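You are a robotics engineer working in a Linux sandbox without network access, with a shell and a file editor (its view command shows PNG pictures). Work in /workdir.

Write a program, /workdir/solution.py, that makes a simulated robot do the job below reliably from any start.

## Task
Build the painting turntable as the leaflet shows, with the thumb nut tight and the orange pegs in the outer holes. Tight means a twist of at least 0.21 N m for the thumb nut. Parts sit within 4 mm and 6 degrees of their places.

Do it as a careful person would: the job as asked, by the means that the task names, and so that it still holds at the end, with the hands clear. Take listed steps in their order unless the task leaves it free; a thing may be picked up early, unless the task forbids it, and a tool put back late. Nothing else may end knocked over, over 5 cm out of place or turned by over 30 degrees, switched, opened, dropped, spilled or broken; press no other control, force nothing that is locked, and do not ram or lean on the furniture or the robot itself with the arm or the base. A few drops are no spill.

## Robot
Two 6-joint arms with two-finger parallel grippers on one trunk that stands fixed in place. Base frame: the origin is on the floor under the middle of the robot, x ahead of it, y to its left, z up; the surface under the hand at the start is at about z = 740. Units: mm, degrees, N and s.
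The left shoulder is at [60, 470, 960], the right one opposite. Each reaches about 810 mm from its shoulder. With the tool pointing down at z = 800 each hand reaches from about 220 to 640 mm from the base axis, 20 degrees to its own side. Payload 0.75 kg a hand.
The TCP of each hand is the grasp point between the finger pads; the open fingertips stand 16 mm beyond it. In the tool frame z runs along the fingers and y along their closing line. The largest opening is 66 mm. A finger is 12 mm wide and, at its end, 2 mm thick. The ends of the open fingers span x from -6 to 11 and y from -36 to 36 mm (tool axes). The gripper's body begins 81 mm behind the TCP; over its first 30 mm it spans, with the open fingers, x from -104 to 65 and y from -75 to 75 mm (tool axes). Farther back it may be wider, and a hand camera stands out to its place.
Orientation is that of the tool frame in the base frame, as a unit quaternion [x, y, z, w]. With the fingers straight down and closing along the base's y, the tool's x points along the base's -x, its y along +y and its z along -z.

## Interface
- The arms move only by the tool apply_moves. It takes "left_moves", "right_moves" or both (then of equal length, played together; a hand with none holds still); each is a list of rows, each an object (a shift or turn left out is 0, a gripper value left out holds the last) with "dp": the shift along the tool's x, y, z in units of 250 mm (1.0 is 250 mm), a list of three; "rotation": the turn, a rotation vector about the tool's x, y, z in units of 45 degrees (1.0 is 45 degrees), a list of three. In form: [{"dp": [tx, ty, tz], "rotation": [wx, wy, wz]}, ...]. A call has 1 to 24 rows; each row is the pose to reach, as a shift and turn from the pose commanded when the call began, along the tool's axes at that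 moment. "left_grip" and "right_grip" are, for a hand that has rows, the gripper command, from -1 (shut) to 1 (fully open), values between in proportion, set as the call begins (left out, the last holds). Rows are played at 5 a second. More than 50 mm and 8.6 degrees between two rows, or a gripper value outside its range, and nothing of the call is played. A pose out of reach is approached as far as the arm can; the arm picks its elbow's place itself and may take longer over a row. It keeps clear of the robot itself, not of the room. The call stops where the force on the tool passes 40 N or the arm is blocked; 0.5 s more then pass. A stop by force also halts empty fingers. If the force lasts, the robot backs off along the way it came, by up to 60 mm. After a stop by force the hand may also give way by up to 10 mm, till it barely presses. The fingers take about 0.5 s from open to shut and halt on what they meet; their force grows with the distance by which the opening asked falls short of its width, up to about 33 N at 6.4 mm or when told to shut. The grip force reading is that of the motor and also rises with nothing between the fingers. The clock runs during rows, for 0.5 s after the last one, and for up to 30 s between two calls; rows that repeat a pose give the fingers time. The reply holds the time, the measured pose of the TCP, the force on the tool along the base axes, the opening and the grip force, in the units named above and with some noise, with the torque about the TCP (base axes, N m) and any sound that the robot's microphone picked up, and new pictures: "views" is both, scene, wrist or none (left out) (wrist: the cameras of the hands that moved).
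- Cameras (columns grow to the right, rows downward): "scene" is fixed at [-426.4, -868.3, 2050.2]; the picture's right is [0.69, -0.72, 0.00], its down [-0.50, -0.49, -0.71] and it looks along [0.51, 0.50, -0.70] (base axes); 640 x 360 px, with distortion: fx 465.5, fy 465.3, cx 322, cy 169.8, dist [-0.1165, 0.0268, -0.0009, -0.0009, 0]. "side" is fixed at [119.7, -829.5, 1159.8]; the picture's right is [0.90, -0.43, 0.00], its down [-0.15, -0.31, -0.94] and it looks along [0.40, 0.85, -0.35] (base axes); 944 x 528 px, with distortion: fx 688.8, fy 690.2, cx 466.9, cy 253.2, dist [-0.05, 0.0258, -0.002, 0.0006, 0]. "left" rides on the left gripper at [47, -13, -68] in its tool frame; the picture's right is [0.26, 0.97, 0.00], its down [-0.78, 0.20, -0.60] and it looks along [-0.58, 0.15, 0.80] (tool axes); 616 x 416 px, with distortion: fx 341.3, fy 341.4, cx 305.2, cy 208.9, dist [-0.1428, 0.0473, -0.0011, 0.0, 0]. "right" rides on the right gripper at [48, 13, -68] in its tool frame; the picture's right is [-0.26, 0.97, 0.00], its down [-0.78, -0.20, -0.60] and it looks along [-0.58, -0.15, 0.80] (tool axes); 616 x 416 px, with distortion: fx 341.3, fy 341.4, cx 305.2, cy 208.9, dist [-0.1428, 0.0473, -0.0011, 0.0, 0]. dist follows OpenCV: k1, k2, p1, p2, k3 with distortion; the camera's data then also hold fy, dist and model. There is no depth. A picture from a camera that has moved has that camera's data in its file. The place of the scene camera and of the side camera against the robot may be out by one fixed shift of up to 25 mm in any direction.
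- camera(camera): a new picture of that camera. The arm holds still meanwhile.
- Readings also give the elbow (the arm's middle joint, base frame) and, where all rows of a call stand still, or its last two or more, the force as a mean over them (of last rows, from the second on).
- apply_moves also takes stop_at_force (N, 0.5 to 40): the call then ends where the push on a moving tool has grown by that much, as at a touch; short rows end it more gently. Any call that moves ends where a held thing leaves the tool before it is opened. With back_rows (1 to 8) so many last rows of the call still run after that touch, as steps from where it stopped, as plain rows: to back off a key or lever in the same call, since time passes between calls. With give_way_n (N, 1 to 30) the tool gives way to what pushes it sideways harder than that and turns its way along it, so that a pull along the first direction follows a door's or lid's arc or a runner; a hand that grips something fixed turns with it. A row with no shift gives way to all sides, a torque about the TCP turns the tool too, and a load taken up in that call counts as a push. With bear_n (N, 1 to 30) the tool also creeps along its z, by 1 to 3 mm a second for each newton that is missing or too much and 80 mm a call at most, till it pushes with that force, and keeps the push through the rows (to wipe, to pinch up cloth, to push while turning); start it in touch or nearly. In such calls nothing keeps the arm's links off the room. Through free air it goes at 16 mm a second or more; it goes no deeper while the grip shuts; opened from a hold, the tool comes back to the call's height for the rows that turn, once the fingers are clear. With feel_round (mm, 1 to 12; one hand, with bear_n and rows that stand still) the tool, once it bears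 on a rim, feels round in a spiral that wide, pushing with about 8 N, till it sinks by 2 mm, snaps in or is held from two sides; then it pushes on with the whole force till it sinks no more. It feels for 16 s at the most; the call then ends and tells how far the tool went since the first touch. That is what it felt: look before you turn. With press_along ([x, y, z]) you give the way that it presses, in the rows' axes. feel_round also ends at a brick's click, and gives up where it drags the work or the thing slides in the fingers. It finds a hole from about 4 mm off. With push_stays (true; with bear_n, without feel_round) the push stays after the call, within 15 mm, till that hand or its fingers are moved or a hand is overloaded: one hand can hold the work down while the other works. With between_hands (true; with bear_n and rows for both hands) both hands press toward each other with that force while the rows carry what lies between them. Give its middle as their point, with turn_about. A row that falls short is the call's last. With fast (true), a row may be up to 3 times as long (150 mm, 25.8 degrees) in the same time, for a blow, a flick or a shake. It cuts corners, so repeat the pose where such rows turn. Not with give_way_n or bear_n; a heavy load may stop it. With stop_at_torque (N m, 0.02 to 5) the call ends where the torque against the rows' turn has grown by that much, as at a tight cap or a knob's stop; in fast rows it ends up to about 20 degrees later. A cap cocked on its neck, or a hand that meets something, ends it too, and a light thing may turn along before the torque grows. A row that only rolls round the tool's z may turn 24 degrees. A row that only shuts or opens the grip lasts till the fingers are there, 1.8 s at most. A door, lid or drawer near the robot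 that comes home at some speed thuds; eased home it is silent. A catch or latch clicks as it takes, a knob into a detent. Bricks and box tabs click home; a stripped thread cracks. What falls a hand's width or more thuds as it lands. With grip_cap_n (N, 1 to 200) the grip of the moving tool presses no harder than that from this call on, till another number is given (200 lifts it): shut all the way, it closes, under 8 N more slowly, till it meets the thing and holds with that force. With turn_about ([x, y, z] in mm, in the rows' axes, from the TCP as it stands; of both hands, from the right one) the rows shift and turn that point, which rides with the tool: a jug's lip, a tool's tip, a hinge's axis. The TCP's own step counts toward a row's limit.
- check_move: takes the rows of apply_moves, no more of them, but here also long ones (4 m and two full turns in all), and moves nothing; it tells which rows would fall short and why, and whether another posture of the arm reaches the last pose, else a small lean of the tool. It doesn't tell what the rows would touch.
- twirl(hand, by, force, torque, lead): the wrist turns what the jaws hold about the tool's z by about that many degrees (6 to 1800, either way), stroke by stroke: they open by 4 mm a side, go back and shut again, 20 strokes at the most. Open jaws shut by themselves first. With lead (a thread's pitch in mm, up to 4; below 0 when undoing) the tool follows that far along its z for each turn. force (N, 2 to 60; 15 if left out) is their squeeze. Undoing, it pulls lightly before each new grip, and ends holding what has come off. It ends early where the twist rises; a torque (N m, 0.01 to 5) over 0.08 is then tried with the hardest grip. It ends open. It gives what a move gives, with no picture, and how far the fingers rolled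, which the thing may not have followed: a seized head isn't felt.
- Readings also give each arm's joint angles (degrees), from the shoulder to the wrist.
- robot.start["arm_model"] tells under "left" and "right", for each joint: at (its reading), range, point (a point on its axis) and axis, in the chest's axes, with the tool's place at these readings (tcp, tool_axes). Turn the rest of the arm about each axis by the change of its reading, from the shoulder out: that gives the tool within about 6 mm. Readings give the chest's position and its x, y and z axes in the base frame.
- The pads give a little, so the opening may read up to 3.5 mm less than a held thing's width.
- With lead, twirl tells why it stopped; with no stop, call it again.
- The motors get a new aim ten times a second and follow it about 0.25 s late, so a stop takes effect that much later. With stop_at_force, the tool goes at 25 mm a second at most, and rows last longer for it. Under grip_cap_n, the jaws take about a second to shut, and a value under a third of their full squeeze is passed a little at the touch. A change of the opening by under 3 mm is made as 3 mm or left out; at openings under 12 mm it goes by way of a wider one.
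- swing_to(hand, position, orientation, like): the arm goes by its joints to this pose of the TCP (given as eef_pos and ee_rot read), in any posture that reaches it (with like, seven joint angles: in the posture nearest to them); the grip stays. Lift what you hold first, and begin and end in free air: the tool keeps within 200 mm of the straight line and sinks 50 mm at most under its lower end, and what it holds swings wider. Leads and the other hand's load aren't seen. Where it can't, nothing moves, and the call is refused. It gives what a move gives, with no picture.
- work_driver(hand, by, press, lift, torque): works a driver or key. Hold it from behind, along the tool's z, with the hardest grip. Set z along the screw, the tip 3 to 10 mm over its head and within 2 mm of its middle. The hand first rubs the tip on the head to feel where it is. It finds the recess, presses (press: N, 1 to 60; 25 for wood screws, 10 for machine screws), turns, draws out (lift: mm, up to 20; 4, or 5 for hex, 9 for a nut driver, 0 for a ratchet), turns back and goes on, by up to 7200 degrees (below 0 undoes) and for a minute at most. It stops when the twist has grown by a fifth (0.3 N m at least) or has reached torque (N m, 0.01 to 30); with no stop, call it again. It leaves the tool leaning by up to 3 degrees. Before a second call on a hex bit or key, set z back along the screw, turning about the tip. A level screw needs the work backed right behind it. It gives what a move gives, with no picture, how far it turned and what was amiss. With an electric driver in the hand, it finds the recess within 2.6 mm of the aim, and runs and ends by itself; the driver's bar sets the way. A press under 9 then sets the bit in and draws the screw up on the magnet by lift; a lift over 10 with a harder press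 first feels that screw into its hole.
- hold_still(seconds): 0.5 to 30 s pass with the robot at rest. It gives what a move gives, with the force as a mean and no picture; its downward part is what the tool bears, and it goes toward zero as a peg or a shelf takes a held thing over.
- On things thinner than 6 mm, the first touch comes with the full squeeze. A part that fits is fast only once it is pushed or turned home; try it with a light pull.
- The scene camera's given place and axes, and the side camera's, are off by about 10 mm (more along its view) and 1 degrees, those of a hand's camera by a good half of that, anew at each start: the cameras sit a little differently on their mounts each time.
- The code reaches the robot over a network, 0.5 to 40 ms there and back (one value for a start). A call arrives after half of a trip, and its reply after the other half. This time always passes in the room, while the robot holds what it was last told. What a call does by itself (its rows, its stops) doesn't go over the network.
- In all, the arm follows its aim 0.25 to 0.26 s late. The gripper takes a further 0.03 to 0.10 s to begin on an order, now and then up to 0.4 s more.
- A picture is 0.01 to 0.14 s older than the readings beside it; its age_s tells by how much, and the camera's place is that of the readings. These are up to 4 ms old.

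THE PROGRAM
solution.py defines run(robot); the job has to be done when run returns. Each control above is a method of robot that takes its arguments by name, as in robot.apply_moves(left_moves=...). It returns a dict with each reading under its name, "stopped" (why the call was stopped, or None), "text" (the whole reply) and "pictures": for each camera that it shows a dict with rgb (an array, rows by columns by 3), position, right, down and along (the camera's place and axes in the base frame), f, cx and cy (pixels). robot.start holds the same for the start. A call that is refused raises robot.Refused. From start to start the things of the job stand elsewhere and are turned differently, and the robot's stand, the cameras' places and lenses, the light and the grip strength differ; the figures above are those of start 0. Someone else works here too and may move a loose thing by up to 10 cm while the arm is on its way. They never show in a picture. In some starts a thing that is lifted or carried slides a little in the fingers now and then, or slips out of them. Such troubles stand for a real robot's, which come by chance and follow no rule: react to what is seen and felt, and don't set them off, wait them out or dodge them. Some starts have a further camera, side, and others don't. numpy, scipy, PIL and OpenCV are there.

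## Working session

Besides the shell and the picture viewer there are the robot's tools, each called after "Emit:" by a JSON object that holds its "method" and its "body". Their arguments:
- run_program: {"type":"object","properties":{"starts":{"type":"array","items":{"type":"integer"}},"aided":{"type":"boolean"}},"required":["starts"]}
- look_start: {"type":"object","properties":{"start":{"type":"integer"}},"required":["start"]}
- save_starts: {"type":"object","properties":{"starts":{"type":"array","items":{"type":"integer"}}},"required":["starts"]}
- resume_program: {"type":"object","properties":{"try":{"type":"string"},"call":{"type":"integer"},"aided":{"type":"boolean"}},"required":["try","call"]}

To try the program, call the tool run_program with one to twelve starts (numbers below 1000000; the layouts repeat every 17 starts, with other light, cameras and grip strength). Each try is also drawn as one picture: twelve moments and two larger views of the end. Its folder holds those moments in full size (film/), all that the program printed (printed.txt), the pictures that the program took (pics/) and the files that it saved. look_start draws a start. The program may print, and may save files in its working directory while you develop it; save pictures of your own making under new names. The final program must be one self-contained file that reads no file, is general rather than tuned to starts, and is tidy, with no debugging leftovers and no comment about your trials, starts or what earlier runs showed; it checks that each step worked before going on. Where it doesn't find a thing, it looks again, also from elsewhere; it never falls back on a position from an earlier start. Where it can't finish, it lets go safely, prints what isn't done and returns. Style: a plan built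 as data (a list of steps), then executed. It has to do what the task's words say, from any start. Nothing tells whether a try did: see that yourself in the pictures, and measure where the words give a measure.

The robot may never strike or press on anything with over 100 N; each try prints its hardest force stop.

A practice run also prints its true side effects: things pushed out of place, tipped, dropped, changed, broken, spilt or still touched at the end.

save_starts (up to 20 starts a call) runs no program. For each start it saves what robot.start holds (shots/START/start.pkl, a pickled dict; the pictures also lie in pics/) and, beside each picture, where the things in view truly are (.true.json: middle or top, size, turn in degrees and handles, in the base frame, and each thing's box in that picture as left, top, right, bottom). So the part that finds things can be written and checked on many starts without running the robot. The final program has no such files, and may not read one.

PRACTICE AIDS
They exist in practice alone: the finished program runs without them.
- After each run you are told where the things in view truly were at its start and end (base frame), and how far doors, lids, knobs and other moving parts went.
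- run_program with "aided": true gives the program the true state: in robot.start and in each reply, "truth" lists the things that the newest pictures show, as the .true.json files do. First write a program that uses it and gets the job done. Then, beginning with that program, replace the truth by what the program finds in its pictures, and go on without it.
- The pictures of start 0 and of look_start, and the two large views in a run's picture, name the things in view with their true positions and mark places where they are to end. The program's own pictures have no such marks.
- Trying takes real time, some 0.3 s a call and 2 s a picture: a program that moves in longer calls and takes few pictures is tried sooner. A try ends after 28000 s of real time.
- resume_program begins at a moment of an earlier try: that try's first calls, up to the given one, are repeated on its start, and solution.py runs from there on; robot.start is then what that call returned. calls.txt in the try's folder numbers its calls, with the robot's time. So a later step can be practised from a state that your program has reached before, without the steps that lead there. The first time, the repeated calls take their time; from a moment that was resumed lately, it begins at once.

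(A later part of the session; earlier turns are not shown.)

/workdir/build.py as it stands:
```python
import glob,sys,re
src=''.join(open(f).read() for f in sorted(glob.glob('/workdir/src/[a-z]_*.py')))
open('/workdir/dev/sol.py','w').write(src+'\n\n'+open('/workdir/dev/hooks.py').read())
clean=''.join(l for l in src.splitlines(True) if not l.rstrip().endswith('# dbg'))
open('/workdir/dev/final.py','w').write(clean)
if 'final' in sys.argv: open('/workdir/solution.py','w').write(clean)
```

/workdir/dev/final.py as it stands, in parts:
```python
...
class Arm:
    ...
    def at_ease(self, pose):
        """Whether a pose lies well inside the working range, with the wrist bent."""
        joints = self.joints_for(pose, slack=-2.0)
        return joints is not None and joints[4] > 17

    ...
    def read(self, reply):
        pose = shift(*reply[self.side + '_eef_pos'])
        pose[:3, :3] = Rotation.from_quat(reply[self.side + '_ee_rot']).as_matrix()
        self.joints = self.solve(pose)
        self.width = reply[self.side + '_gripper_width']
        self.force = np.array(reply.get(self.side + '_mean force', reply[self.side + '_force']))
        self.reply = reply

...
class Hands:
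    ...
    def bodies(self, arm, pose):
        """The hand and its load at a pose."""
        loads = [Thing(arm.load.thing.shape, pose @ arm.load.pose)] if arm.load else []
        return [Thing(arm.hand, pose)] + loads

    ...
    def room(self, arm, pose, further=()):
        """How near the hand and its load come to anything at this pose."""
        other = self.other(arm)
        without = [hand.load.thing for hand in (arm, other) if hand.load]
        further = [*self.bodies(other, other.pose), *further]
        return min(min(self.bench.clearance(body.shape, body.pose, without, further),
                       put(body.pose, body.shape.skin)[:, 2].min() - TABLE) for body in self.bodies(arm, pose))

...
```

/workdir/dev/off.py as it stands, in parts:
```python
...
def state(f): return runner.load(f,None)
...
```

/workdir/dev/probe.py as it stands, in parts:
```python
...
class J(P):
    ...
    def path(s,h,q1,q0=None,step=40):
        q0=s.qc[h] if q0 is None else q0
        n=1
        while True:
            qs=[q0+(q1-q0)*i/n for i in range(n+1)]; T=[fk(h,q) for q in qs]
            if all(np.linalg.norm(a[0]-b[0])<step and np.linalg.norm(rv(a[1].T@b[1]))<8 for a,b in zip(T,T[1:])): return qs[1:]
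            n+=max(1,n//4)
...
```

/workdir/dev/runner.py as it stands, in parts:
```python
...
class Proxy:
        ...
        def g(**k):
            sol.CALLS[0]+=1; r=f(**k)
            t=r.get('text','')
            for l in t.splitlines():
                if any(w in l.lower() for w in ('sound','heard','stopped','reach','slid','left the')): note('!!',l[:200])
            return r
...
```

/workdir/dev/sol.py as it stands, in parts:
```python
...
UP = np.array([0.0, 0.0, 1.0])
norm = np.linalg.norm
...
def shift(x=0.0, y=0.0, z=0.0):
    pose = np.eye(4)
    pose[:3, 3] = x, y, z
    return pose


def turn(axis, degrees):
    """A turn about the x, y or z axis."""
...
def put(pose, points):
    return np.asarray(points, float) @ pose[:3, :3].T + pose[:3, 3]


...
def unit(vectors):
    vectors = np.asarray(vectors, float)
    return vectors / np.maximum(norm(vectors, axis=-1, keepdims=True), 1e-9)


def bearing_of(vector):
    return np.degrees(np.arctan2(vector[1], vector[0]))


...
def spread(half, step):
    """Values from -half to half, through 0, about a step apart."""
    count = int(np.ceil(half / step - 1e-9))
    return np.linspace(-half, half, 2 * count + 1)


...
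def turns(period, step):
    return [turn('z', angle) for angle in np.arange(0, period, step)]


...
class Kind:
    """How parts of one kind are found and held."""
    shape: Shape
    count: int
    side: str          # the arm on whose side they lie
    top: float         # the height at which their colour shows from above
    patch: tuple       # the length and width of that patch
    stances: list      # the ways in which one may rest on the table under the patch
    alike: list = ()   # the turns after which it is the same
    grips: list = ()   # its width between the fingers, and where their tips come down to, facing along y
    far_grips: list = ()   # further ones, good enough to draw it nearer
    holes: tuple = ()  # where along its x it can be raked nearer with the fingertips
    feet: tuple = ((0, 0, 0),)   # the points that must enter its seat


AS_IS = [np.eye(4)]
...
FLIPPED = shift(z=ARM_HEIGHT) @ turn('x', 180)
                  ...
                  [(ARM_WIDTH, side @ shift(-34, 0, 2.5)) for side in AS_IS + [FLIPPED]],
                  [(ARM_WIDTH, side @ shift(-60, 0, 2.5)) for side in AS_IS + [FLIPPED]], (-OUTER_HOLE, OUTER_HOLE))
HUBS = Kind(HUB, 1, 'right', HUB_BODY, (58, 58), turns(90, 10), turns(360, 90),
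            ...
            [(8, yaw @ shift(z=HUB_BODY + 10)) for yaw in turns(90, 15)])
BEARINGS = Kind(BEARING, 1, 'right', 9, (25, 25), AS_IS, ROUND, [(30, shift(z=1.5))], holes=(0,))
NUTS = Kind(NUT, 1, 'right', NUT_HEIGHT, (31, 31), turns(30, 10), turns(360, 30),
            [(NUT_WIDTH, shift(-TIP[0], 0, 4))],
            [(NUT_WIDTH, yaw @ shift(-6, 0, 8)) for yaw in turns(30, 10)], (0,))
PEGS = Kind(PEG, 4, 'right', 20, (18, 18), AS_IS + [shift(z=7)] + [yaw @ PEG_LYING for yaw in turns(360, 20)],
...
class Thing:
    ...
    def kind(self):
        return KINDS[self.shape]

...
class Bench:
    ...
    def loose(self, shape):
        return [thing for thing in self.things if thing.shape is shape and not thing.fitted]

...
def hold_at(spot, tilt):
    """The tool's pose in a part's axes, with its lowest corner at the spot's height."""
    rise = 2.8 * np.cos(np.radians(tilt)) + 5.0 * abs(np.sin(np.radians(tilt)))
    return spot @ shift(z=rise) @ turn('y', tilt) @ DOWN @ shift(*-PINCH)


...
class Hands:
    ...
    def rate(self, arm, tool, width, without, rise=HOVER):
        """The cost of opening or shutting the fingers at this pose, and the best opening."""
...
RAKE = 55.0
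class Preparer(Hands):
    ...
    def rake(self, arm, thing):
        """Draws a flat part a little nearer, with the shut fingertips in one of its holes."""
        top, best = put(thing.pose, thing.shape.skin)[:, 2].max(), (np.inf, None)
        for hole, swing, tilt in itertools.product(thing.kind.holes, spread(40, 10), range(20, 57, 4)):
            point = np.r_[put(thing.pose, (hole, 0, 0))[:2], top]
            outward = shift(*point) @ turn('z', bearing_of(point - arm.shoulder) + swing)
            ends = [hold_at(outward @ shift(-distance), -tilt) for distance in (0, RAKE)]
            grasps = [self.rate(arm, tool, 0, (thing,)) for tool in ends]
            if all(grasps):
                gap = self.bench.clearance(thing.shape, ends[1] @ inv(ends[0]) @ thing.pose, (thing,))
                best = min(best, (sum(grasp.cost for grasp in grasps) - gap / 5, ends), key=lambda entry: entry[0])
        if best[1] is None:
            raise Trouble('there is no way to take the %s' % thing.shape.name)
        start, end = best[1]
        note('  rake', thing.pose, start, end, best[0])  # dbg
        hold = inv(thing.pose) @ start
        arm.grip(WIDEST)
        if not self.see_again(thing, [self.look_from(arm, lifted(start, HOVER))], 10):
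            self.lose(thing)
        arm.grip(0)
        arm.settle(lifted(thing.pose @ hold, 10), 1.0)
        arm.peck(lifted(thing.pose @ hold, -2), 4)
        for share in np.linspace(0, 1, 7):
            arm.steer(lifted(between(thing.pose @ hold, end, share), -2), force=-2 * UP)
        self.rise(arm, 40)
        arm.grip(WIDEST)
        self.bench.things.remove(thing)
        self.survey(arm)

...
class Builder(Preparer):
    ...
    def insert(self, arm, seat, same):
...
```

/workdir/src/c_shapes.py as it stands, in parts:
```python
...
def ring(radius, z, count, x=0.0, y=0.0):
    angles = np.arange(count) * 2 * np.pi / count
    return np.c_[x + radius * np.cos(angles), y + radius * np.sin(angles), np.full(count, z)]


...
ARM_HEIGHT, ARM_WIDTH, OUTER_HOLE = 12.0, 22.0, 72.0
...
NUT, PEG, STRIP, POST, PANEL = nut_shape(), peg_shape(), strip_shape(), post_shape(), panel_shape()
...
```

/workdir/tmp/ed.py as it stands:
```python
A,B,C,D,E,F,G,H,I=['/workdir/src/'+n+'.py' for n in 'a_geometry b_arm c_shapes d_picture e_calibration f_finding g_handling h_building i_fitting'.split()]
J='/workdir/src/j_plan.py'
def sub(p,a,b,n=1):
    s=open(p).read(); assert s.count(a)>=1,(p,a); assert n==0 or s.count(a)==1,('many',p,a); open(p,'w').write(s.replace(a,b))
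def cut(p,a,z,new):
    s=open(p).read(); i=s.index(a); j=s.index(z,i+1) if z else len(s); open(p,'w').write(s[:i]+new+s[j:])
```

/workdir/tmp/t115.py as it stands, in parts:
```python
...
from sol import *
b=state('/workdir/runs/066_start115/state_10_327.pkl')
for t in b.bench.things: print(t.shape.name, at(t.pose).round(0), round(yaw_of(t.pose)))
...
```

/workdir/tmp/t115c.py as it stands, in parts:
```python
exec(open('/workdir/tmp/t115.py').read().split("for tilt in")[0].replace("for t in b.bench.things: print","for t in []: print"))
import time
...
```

```bash
cd /workdir && grep -v "^  File\|^    [a-z~^]\|      \. \|travel\| lag " runs/066_start115/log.txt | sed -n '/step 10 /,$p' | cut -c1-150 | head -30; grep -h "rake" runs/*/log.txt | cut -c1-170 | head -20; cat dev/off.py | head -30; ls runs/069_start115
```

```text
 327 === step 10 start the thumb nut wall 1094 cpu 161
 327   grasp thumb nut (685.2 -142.2 740.0 y44.1 l0.0) tool (675.6 -144.6 761.1 y-165.9 l136.0) cost 12.04 opening 53
 330   see thumb nut [(692.4 -148.8 739.2 y64.8 l0.0) m0.47 s0.76 t0.15] moved [ 7.2 -6.6 -0.8]
 330 TROUBLE start the thumb nut the thumb nut was not where it had been Traceback (most recent call last):
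sol.Trouble: the thumb nut was not where it had been

 348   find thumb nut [(705.9 -92.9 740.0 y28.6 l0.0) m0.86 s1.00 t0.86]
 348 TROUBLE start the thumb nut there is no way to take the thumb nut Traceback (most recent call last):
           ~~~~~~~~~^^^^^^^^^^^^
sol.Trouble: there is no way to take the thumb nut

 351 TROUBLE start the thumb nut there is no way to take the thumb nut Traceback (most recent call last):
           ~~~~~~~~~^^^^^^^^^^^^
sol.Trouble: there is no way to take the thumb nut

 354 TROUBLE start the thumb nut there is no way to take the thumb nut Traceback (most recent call last):
           ~~~~~~~~~^^^^^^^^^^^^
sol.Trouble: there is no way to take the thumb nut

 225   rake (769.1 -368.5 740.0 y107.1 l0.0) (739.9 -297.4 768.2 y163.9 l128.0) (687.1 -282.1 768.2 y163.9 l128.0) 0.97
 257   rake (708.4 -359.0 740.0 y98.9 l0.0) (715.2 -434.2 769.4 y-136.6 l140.0) (675.3 -472.1 769.4 y-136.6 l140.0) 5.34
 289   rake (682.2 -392.8 740.0 y86.4 l0.0) (675.9 -466.2 769.8 y-139.5 l156.0) (634.1 -501.9 769.8 y-139.5 l156.0) 4.37
    return self.rake(arm, thing)
  File "/workdir/dev/sol.py", line 1726, in rake
    return self.rake(arm, thing)
  File "/workdir/dev/sol.py", line 1726, in rake
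    return self.rake(arm, thing)
  File "/workdir/dev/sol.py", line 1726, in rake
 246   rake (769.1 -368.6 740.0 y107.2 l0.0) (739.9 -297.5 768.2 y163.9 l128.0) (687.0 -282.2 768.2 y163.9 l128.0) 0.91
 279   rake (721.3 -352.2 740.0 y114.7 l0.0) (685.8 -284.4 769.4 y156.2 l140.0) (635.5 -262.2 769.4 y156.2 l140.0) 4.30
 311   rake (677.5 -329.8 740.0 y122.2 l0.0) (637.7 -268.3 769.7 y159.2 l160.0) (586.3 -248.8 769.7 y159.2 l160.0) 4.14
    return self.rake(arm, thing)
  File "/workdir/dev/sol.py", line 1749, in rake
    return self.rake(arm, thing)
  File "/workdir/dev/sol.py", line 1749, in rake
    return self.rake(arm, thing)
  File "/workdir/dev/sol.py", line 1749, in rake
    return self.rake(arm, thing)
  File "/workdir/dev/sol.py", line 1749, in rake
import os
os.environ.setdefault('OMP_NUM_THREADS','1'); os.environ.setdefault('OPENBLAS_NUM_THREADS','1')
import sys; sys.path.insert(0,'/workdir/dev')
from dbg import *
import runner,sol
sol.LOG[0]=None
def state(f): return runner.load(f,None)
def snapload(f):
    p,items,others=pickle.load(open(f,'rb')); return p,[(SHAPES.get(n),po) for n,po in items],others
def rect(p,pose,half=(20,20),s=15,grid=5,g=.5):
    xs=(np.arange(2*half[0]*s)+.5)/s-half[0]; ys=half[1]-(np.arange(2*half[1]*s)+.5)/s
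    pts=np.dstack(np.meshgrid(xs,ys,[0.])); u=p.project(put(pose,pts)).astype('f4')
    im=cv2.remap(bgr(p,g),u[...,0],u[...,1],cv2.INTER_CUBIC)
    for x in np.arange(-200,200,grid):
        for y in np.arange(-200,200,grid):
            c=(int((x+half[0])*s),int((half[1]-y)*s))
            cv2.circle(im,c,2 if (x or y) else 4,(0,255,255) if (x%10 or y%10) else (255,0,255),-1)
    return im
def pics(run,b,side,lo,hi):
    import json
    from PIL import Image
    arm=b.arms[side]; given=b.calibration.given[list(b.arms).index(side)]; out=[]
    for f in sorted(glob.glob('/workdir/runs/%s/pics/*_%s.png'%(run,side))):
        if lo<=int(os.path.basename(f).split('_')[0])<=hi:
            d=json.load(open(f[:-3]+'json')); d['rgb']=np.array(Image.open(f).convert('RGB'))
            j,w=arm.joints,arm.width
            arm.joints=arm.solve(camera_pose(d)@inv(given)); arm.width=66; arm.reply={'pictures':{side:d}}
            out.append(Picture(arm)); out[-1].name=os.path.basename(f); arm.joints,arm.width=j,w
    return out
calls.txt
film
film.png
log.txt
pics
printed.txt
snaps
solution.py
```

```bash
cd /workdir && python3 - <<'E'
import sys; sys.path.insert(0,'/workdir/tmp')
from ed import *
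sub(F,"    holes: tuple = ()  # where along its x it can be raked nearer with the fingertips","    holds: tuple = ()  # the spots of its top by which the fingertips can rake it nearer")
sub(F,"[(ARM_WIDTH, side @ shift(-60, 0, 2.5)) for side in AS_IS + [FLIPPED]], (-OUTER_HOLE, OUTER_HOLE))","[(ARM_WIDTH, side @ shift(-60, 0, 2.5)) for side in AS_IS + [FLIPPED]], ring(OUTER_HOLE, 0, 2))")
sub(F,"holes=(0,))","holds=ring(10, 0, 12))")
sub(F,"for yaw in turns(30, 10)], (0,))","for yaw in turns(30, 10)], ring(11, 0, 12))")
sub(H,"with the shut fingertips in one of its holes.","with the shut fingertips pressed on its top.")
sub(H,"for hole, swing, tilt in itertools.product(thing.kind.holes,","for spot, swing, tilt in itertools.product(thing.kind.holds,")
sub(H,"put(thing.pose, (hole, 0, 0))[:2]","put(thing.pose, spot)[:2]")
E
python3 build.py; sed -n 18,22p src/c_shapes.py; grep -n "def bearing_shape" -A8 src/c_shapes.py; cat > tmp/reach.py <<'E'
from off import *
import time
b=state('/workdir/runs/066_start115/state_10_327.pkl'); arm=b.arms['right']
nut=b.bench.loose(NUT)[0]
d0=unit((np.array([705.9,-92.9,0])-arm.shoulder)*(1,1,0))
print(arm.offsets,arm.shoulder)
for d in (735,740,745,748,752,756,760):
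    nut.pose=shift(*(arm.shoulder*(1,1,0)+d0*d+UP*740))@turn('z',28.6)
    thing=nut; t0=time.time()
    top, best = put(thing.pose, thing.shape.skin)[:, 2].max(), (np.inf, None)
    for spot, swing, tilt in itertools.product(thing.kind.holds, spread(40, 10), range(20, 65, 4)):
        point = np.r_[put(thing.pose, spot)[:2], top]
        outward = shift(*point) @ turn('z', bearing_of(point - arm.shoulder) + swing)
        ends = [hold_at(outward @ shift(-distance), -tilt) for distance in (0, RAKE)]
        grasps = [b.rate(arm, tool, 0, (thing,)) for tool in ends]
        if all(grasps):
            best=min(best,(sum(g.cost for g in grasps),(swing,tilt,norm((point-arm.shoulder)[:2]).round(1))),key=lambda e:e[0])
    print(d,best,time.time()-t0)
E
cd dev && python3 ../tmp/reach.py 2>&1 | tail -12 || true; cd /workdir/dev && PYTHONPATH=/workdir/dev python3 ../tmp/reach.py | tail
```

```text
def ring(radius, z, count, x=0.0, y=0.0):
    angles = np.arange(count) * 2 * np.pi / count
    return np.c_[x + radius * np.cos(angles), y + radius * np.sin(angles), np.full(count, z)]

139:def bearing_shape():
140-    shape = Shape('bearing', 'red')
141-    shape.drum(15, (0, 9), top=0.5, sides=0.2, bottom=0.2)
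142-    shape.circle(12.5, 9)
143-    shape.circle(8, 9)
144-    shape.paint(ring(10.3, 9, 20))
145-    return shape
146-
147-
Traceback (most recent call last):
  File "/workdir/dev/../tmp/reach.py", line 1, in <module>
    from off import *
ModuleNotFoundError: No module named 'off'Traceback (most recent call last):
  File "/workdir/dev/../tmp/reach.py", line 1, in <module>
    from off import *
  File "/workdir/dev/off.py", line 4, in <module>
    from dbg import *
  File "/workdir/dev/dbg.py", line 4, in <module>
    from sol import *
  File "/workdir/dev/sol.py", line 13, in <module>
    import cv2
ModuleNotFoundError: No module named 'cv2'
```

```bash
cd /workdir && (echo "import sys; sys.path.insert(0,'/workdir/dev')"; cat tmp/reach.py) > tmp/reach2.py && python3 tmp/reach2.py
```

```text
[ 0.18 -0.01 -0.12  0.17 -0.76 -0.31] [  60. -470.  960.]
735 (np.float64(16.892933443631364), (np.float64(-20.0), 52, np.float64(724.0))) 30.252670764923096
740 (np.float64(17.225194514781435), (np.float64(10.0), 56, np.float64(729.0))) 25.82745671272278
745 (np.float64(21.146281621701853), (np.float64(10.0), 52, np.float64(734.0))) 21.539573669433594
748 (np.float64(24.204065998319756), (np.float64(10.0), 52, np.float64(737.0))) 20.21200466156006
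752 (inf, None) 18.59696316719055
756 (inf, None) 19.237281799316406
760 (inf, None) 17.497814655303955
```

```bash
cd /workdir && python3 - <<'E'
import sys; sys.path.insert(0,'/workdir/tmp')
from ed import *
sub(H,"""        for spot, swing, tilt in itertools.product(thing.kind.holds, spread(40, 10), range(20, 57, 4)):
            point = np.r_[put(thing.pose, spot)[:2], top]
""","""        spots = sorted(put(thing.pose, thing.kind.holds), key=lambda spot: norm(spot - arm.shoulder))[:2]
        for spot, swing, tilt in itertools.product(spots, spread(40, 10), range(20, 57, 4)):
            point = np.r_[spot[:2], top]
""")
sub(F,"    holds: tuple = ()  # the spots","    holds: tuple = ()  # the spots")
E
grep -n "^def put" -A3 src/a_geometry.py; grep -n "holds" src/*.py | cut -c1-170; python3 build.py; echo '{"state":"/workdir/runs/066_start115/state_10_327.pkl","do":["b.arms[\"left\"].station.shape.colour=\"black\""],"tries":5,"last":11}' > dev/cfg.json; python3 -c "
import sys; sys.path.insert(0,'dev'); import sol
try: print(sol.put(sol.np.eye(4),()))
except Exception as e: print('ERR',e)"
```

```text
58:def put(pose, points):
59-    return np.asarray(points, float) @ pose[:3, :3].T + pose[:3, 3]
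60-
61-
src/f_finding.py:21:    holds: tuple = ()  # the spots of its top by which the fingertips can rake it nearer
src/f_finding.py:38:BEARINGS = Kind(BEARING, 1, 'right', 9, (25, 25), AS_IS, ROUND, [(30, shift(z=1.5))], holds=ring(10, 0, 12))
src/h_building.py:157:        spots = sorted(put(thing.pose, thing.kind.holds), key=lambda spot: norm(spot - arm.shoulder))[:2]
src/i_fitting.py:297:        note('  holds', arm.width, arm.joints)  # dbg
src/i_fitting.py:333:    def nut_holds(self, arm):
src/i_fitting.py:361:            if self.nut_holds(arm):
src/i_fitting.py:447:        """Backs off and sets down what the hand still holds."""
ERR matmul: Input operand 1 has a mismatch in its core dimension 0, with gufunc signature (n?,k),(k,m?)->(n?,m?) (size 3 is different from 0)
```

```bash
cd /workdir && python3 - <<'E'
import sys; sys.path.insert(0,'/workdir/tmp')
from ed import *
sub(H,"        spots = sorted(put(thing.pose, thing.kind.holds), key=lambda spot: norm(spot - arm.shoulder))[:2]\n        for spot, swing, tilt in itertools.product(spots, ",
"        spots = sorted((put(thing.pose, spot) for spot in thing.kind.handles), key=lambda spot: norm(spot - arm.shoulder))\n        for spot, swing, tilt in itertools.product(spots[:2], ")
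sub(F,"    holds: tuple = ()  # the spots of its top by which the fingertips can rake it nearer","    handles: tuple = ()   # the spots of its top by which the fingertips can rake it nearer")
sub(F,"holds=ring","handles=ring")
E
python3 build.py; awk 'length>120' dev/final.py | head
```

```text
        spots = sorted((put(thing.pose, spot) for spot in thing.kind.handles), key=lambda spot: norm(spot - arm.shoulder))
        views = [tool for tool in views if arm.at_ease(tool) and self.room(arm, tool, self.bodies(holder, lowered)) > 28]
```

Emit:
{"method": "resume_program", "body": {"try": "066_start115", "call": 327}}

```text
start 115: the program ran to its end; ended at 904 s after 81 calls; force stops 0; side effects: none; picture: runs/074_start115/film.png
truly, at the start (base frame, mm): ball bearing middle [632.0, -272.0, 744.0], turned -168.0 degrees; turntable hub middle [331.0, -176.0, 764.0], turned -155.0 degrees; cross arm middle [501.0, -176.0, 746.0], turned 166.0 degrees; cross arm middle [571.0, -327.0, 746.0], turned 6.0 degrees; canvas peg middle [422.0, -450.0, 756.0], turned 109.0 degrees; grooved post middle [516.0, 436.0, 788.0], turned -107.0 degrees; splash panel middle [468.0, 295.0, 788.0], turned -9.0 degrees; canvas peg middle [539.0, -415.0, 763.0], turned -81.0 degrees; grooved post middle [598.0, 271.0, 788.0], turned -82.0 degrees; splash panel middle [463.0, 260.0, 788.0], turned -9.0 degrees; canvas peg middle [627.0, -155.0, 756.0], turned -114.0 degrees; grooved post middle [553.0, 362.0, 788.0], turned -80.0 degrees; splash panel middle [457.0, 224.0, 788.0], turned -9.0 degrees; canvas peg middle [643.0, -349.0, 749.0], turned 11.0 degrees; grooved post middle [793.0, 334.0, 788.0], turned -52.0 degrees; splash panel middle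 [452.0, 189.0, 788.0], turned -9.0 degrees
truly, at the end (base frame, mm): ball bearing middle [332.0, 47.0, 772.0], turned -104.0 degrees; turntable hub middle [332.0, 47.0, 801.0], turned -79.0 degrees; cross arm middle [332.0, 47.0, 809.0], turned -79.0 degrees; cross arm middle [332.0, 47.0, 809.0], turned 11.0 degrees; canvas peg middle [422.0, -450.0, 756.0], turned 109.0 degrees; grooved post middle [516.0, 436.0, 788.0], turned -107.0 degrees; splash panel middle [468.0, 295.0, 788.0], turned -9.0 degrees; canvas peg middle [539.0, -415.0, 763.0], turned -81.0 degrees; grooved post middle [598.0, 271.0, 788.0], turned -82.0 degrees; splash panel middle [463.0, 260.0, 788.0], turned -9.0 degrees; canvas peg middle [595.0, -178.0, 749.0], turned -38.0 degrees; grooved post middle [553.0, 362.0, 788.0], turned -80.0 degrees; splash panel middle [457.0, 224.0, 788.0], turned -9.0 degrees; canvas peg middle [643.0, -349.0, 749.0], turned 11.0 degrees; grooved post middle [793.0, 334.0, 788.0], turned -52.0 degrees; splash panel middle [452.0, 189.0, 788.0], turned -9.0 degrees
Trouble in the step "start the thumb nut": the thumb nut was not where it had been
Trouble in the step "start the thumb nut": a place is out of the reach of the right arm
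Trouble in the step "start the thumb nut": there is no way to take the thumb nut
Trouble in the step "start the thumb nut": there is no way to take the thumb nut
Trouble in the step "start the thumb nut": there is no way to take the thumb nut
failed in step 10
```

```bash
cd /workdir; grep -v "^  File\|^    [a-z~^]\|      \. \|travel\| lag " runs/074_start115/log.txt | cut -c1-170 | tail -n 40
```

```text
 327 === step 10 start the thumb nut wall 0 cpu 1
 327   grasp thumb nut (685.2 -142.2 740.0 y44.1 l0.0) tool (675.6 -144.6 761.1 y-165.9 l136.0) cost 12.04 opening 53
 330   see thumb nut [(691.1 -132.3 739.6 y47.9 l0.0) m0.40 s0.81 t0.22] moved [ 5.9  9.9 -0.4]
 330 TROUBLE start the thumb nut the thumb nut was not where it had been Traceback (most recent call last):
sol.Trouble: the thumb nut was not where it had been

 348   find thumb nut [(706.1 -93.4 740.0 y45.1 l0.0) m0.88 s1.00 t0.91]
 348   rake (706.1 -93.4 740.0 y45.1 l0.0) (689.2 -101.7 772.2 y-139.5 l128.0) (647.4 -137.4 772.2 y-139.5 l128.0) 20.58
 351   see thumb nut [(706.9 -93.2 741.1 y45.2 l0.0) m0.91 s0.53 t1.00] moved [0.8 0.2 1.1]
 380   find thumb nut [(708.5 -91.7 740.0 y46.3 l0.0) m0.88 s1.00 t0.91]
 380   rake (708.5 -91.7 740.0 y46.3 l0.0) (689.5 -97.9 771.6 y-159.5 l124.0) (638.0 -117.1 771.6 y-159.5 l124.0) 26.90
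 383   see thumb nut [(711.4 -92.0 740.0 y44.1 l0.0) m0.70 s0.25 t1.00] moved [ 2.9 -0.3  0. ]
 386 TROUBLE start the thumb nut a place is out of the reach of the right arm Traceback (most recent call last):
           ~~~~~~~~~^^^^^^^^^^^^
            ~~~~~~~~~~~^^^^^^^^^^^^^^^^^^^^^^
sol.Trouble: a place is out of the reach of the right arm

 391 TROUBLE start the thumb nut there is no way to take the thumb nut Traceback (most recent call last):
           ~~~~~~~~~^^^^^^^^^^^^
sol.Trouble: there is no way to take the thumb nut

 394 TROUBLE start the thumb nut there is no way to take the thumb nut Traceback (most recent call last):
           ~~~~~~~~~^^^^^^^^^^^^
sol.Trouble: there is no way to take the thumb nut

 397 TROUBLE start the thumb nut there is no way to take the thumb nut Traceback (most recent call last):
           ~~~~~~~~~^^^^^^^^^^^^
sol.Trouble: there is no way to take the thumb nut
```

```bash
cd /workdir && awk '$1>=349 && $1<=368' runs/074_start115/log.txt | cut -c1-190; ls runs/074_start115/film
```

```text
 349   travel right 1 5.00 25.00
 350   lag right [ 0.9 -2.5 -2. ]
 351   see thumb nut [(706.9 -93.2 741.1 y45.2 l0.0) m0.91 s0.53 t1.00] moved [0.8 0.2 1.1]
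 353       . r z783.3 e [ 1.4 -2.8 -0.4] r [-0.1  0.2 -0.1] dq [-0.28  0.09 -0.24 -0.19  0.4   0.17] tr [ 0.5  0.3  0.   0.1 -0.5 -0.2] F [-7. -3.  3.]  
 354       . r z783.3 e [0.3 0.4 0.1] r [-0.1 -0.3  0.3] dq [-0.01  0.12 -0.16  0.45 -0.01 -0.83] tr [ 0.4  0.2  0.2 -0.3 -0.4  0.7] F [-7. -3.  3.]  
 355       . r z771.3 e [1.5 1.1 3.3] r [ 0.1 -0.5 -0. ] dq [ 0.07 -0.07 -0.25 -0.06 -0.25 -0.01] tr [ 0.4  0.3  0.3 -0.1 -0.2  0.3] F [-6. -2.  5.] hold 
 356       . r z771.3 e [2.  1.1 3.3] r [ 0.1 -0.7 -0.1] dq [ 0.08  0.02 -0.4  -0.38 -0.34  0.25] tr [ 0.3  0.5  0.7 -0.   0.1  0.1] F [-5. -3.  5.] hold [-0. -0. -2.]
 357       . r z771.1 e [1.  1.5 1.4] r [-0.1 -0.3  0. ] dq [ 0.12  0.17 -0.54 -0.88  0.01  0.78] tr [ 0.1 -1.   1.3  0.5 -0.3 -0.5] F [6. 2. 0.] hold [-0. -0. -2.]
 358       . r z770.9 e [-2.  -0.3 -8.1] r [-0.7  0.2  0.3] dq [ 0.11  0.72 -0.18 -0.88 -0.08  0.35] tr [ 0.1 -1.6  1.   0.5 -0.2 -0. ] F [ 8.  3. -5.] hold [-0. -0. -2.]
 359       . r z770.7 e [ -2.8  -0.5 -10.1] r [-0.6  0.5  0.2] dq [ 0.09  0.86 -0.1  -0.45 -0.05  0.12] tr [ 0.1 -1.7  0.9  0.  -0.3  0.2] F [ 7.  2. -5.] hold [-0. -0. -2.]
 360       . r z770.5 e [-2.7 -0.6 -9.8] r [-0.7  0.5  0.2] dq [ 0.11  0.83 -0.1  -0.7  -0.13  0.34] tr [ 0.1 -1.7  0.9  0.3 -0.2 -0. ] F [ 6.  3. -6.] hold [-0. -0. -2.]
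 361       . r z770.4 e [-2.6 -0.8 -9.2] r [-0.7  0.5  0.1] dq [ 0.13  0.73 -0.   -0.78 -0.26  0.5 ] tr [ 0.1 -1.6  0.8  0.4 -0.1 -0.2] F [ 6.  3. -6.] hold [-0. -0. -2.]
 362       . r z770.2 e [-2.  -1.4 -9. ] r [-0.6  0.6  0. ] dq [ 0.03  0.8  -0.2  -1.57 -0.14  1.36] tr [ 0.2 -1.7  1.   1.2 -0.3 -1. ] F [ 4.  3. -6.] hold [-0. -0. -2.]
 363       . r z769.3 e [-0.1 -0.4 -3.9] r [ 0.2 -0.  -0.2] dq [-0.03  0.46  0.03  3.35 -0.1  -3.17] tr [ 0.2 -1.6  0.6 -3.6 -0.1  3.7] F [ 5.  2. -6.] hold 
 364       . r z785.3 e [-0.  -0.8 -3.7] r [-0.   0.  -0.2] dq [-0.03  0.38  0.02  1.56 -0.2  -1.53] tr [ 0.2 -1.5  0.6 -1.8 -0.   2.1] F [ 5.  2. -5.]  
 365       . r z801.3 e [ 0.1 -0.2 -2.6] r [ 0.1  0.1 -0.2] dq [ 0.01  0.3  -0.04  0.82 -0.2  -0.62] tr [ 0.2 -1.6  0.6 -1.5  0.   1.6] F [ 4.  3. -6.]  
 366   travel right 2 5.00 23.30
 367   lag right [ 1.7 -1.7 -1.5]
 368   travel right 1 5.00 25.00
00_0s.png
01_24s.png
02_65s.png
03_96s.png
04_151s.png
05_202s.png
06_282s.png
07_355s.png
08_518s.png
09_643s.png
10_835s.png
11_904s.png
```

```bash
cd /workdir && python3 - <<'E'
import sys; sys.path.insert(0,'/workdir/tmp')
from ed import *
open(H,'w').write(open('/workdir/tmp/src_v11/h_building.py').read())
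sub(F,"    handles: tuple = ()   # the spots of its top by which the fingertips can rake it nearer","    holes: tuple = ()  # where along its x it can be raked nearer with the fingertips")
sub(F,"ring(OUTER_HOLE, 0, 2))","(-OUTER_HOLE, OUTER_HOLE))")
sub(F,"handles=ring(10, 0, 12))","holes=(0,))")
sub(F,"ring(11, 0, 12))","(0,))")
sub(I,"        views = [tool for tool in views if arm.at_ease(tool) and self.room(arm, tool, self.bodies(holder, lowered)) > 28]\n","        views = [tool for tool in views\n                 if arm.at_ease(tool) and self.room(arm, tool, self.bodies(holder, lowered)) > 28]\n")
E
python3 build.py; diff tmp/solution_v11.py dev/final.py; echo '{"tries":5}' > dev/cfg.json; rm -rf tmp/src_v12; cp -r src tmp/src_v12; cat solution.py
```

```text
608c608
<     shape = Shape('hand', spacing=7.0)
---
>     shape = Shape('hand', 'black', 7.0)
1067c1067,1069
< # How parts may come to rest after a fall: a post on its side, or the others on the base.
---
> # How parts may come to rest after a fall: a post on its side, the others on the base or on the cross.
> LEDGES = [(BASE_HEIGHT, (CROSS_ARMS, BEARINGS, NUTS, PEGS)),
>           (BASE_HEIGHT + BEARING_HEIGHT + HUB_BODY + ARM_HEIGHT, (NUTS, PEGS))]
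1069,1070c1071,1072
< FALLEN += [replace(kind, top=kind.top + BASE_HEIGHT, stances=[lifted(pose, BASE_HEIGHT) for pose in kind.stances])
<            for kind in (CROSS_ARMS, BEARINGS, NUTS, PEGS)]
---
> FALLEN += [replace(kind, top=kind.top + height, stances=[lifted(pose, height) for pose in kind.stances])
>            for height, kinds in LEDGES for kind in kinds]
1968c1970,1971
<         views = [tool for tool in views if arm.at_ease(tool) and self.room(arm, tool, self.bodies(holder, lowered)) > 28]
---
>         views = [tool for tool in views
>                  if arm.at_ease(tool) and self.room(arm, tool, self.bodies(holder, lowered)) > 28]
2162a2166,2186
>     def depth_of_cross(self, arm):
>         """How far below the tool the cross is seen."""
>         turning = self.bench.turning()
>         cross, picture, others = joined(turning), arm.look(), self.hiding(arm, *turning)
>         pose, _ = seek(cross.shape, [lifted(cross.pose, height) for height in range(-3, 10, 3)], [picture],
>                        grid(x=(3, 1), y=(3, 1), z=(1, 1), rz=(2, 1)), 1.0, others)
>         fit = refine([(picture, cross.shape)], pose, SEATED, others, reach=1.5)
>         return at(arm.pose)[2] - at(fit.pose)[2]
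> 
>     def nut_holds(self, arm):
>         """Pulls at the nut, harder by steps; a loose one rises and leaves the cross behind."""
>         depth, before = self.depth_of_cross(arm), arm.pose
>         for pull in (6, 9, 12):
>             arm.steer(before, force=UP * pull)
>             rise = arm.miss(before)[2]
>             if rise > 5:
>                 break
>         gap = self.depth_of_cross(arm) - depth
>         arm.steer(before)
>         return min(rise, gap) < 2.5
> 
2176,2180c2200
<             before = arm.pose
<             arm.steer(before, force=UP * 8)
<             rise = arm.miss(before)[2]
<             arm.steer(before)
<             if rise < 5.5:
---
>             if self.nut_holds(arm):
import sys; sys.path.insert(0,'/workdir/dev')
from runner import run
```

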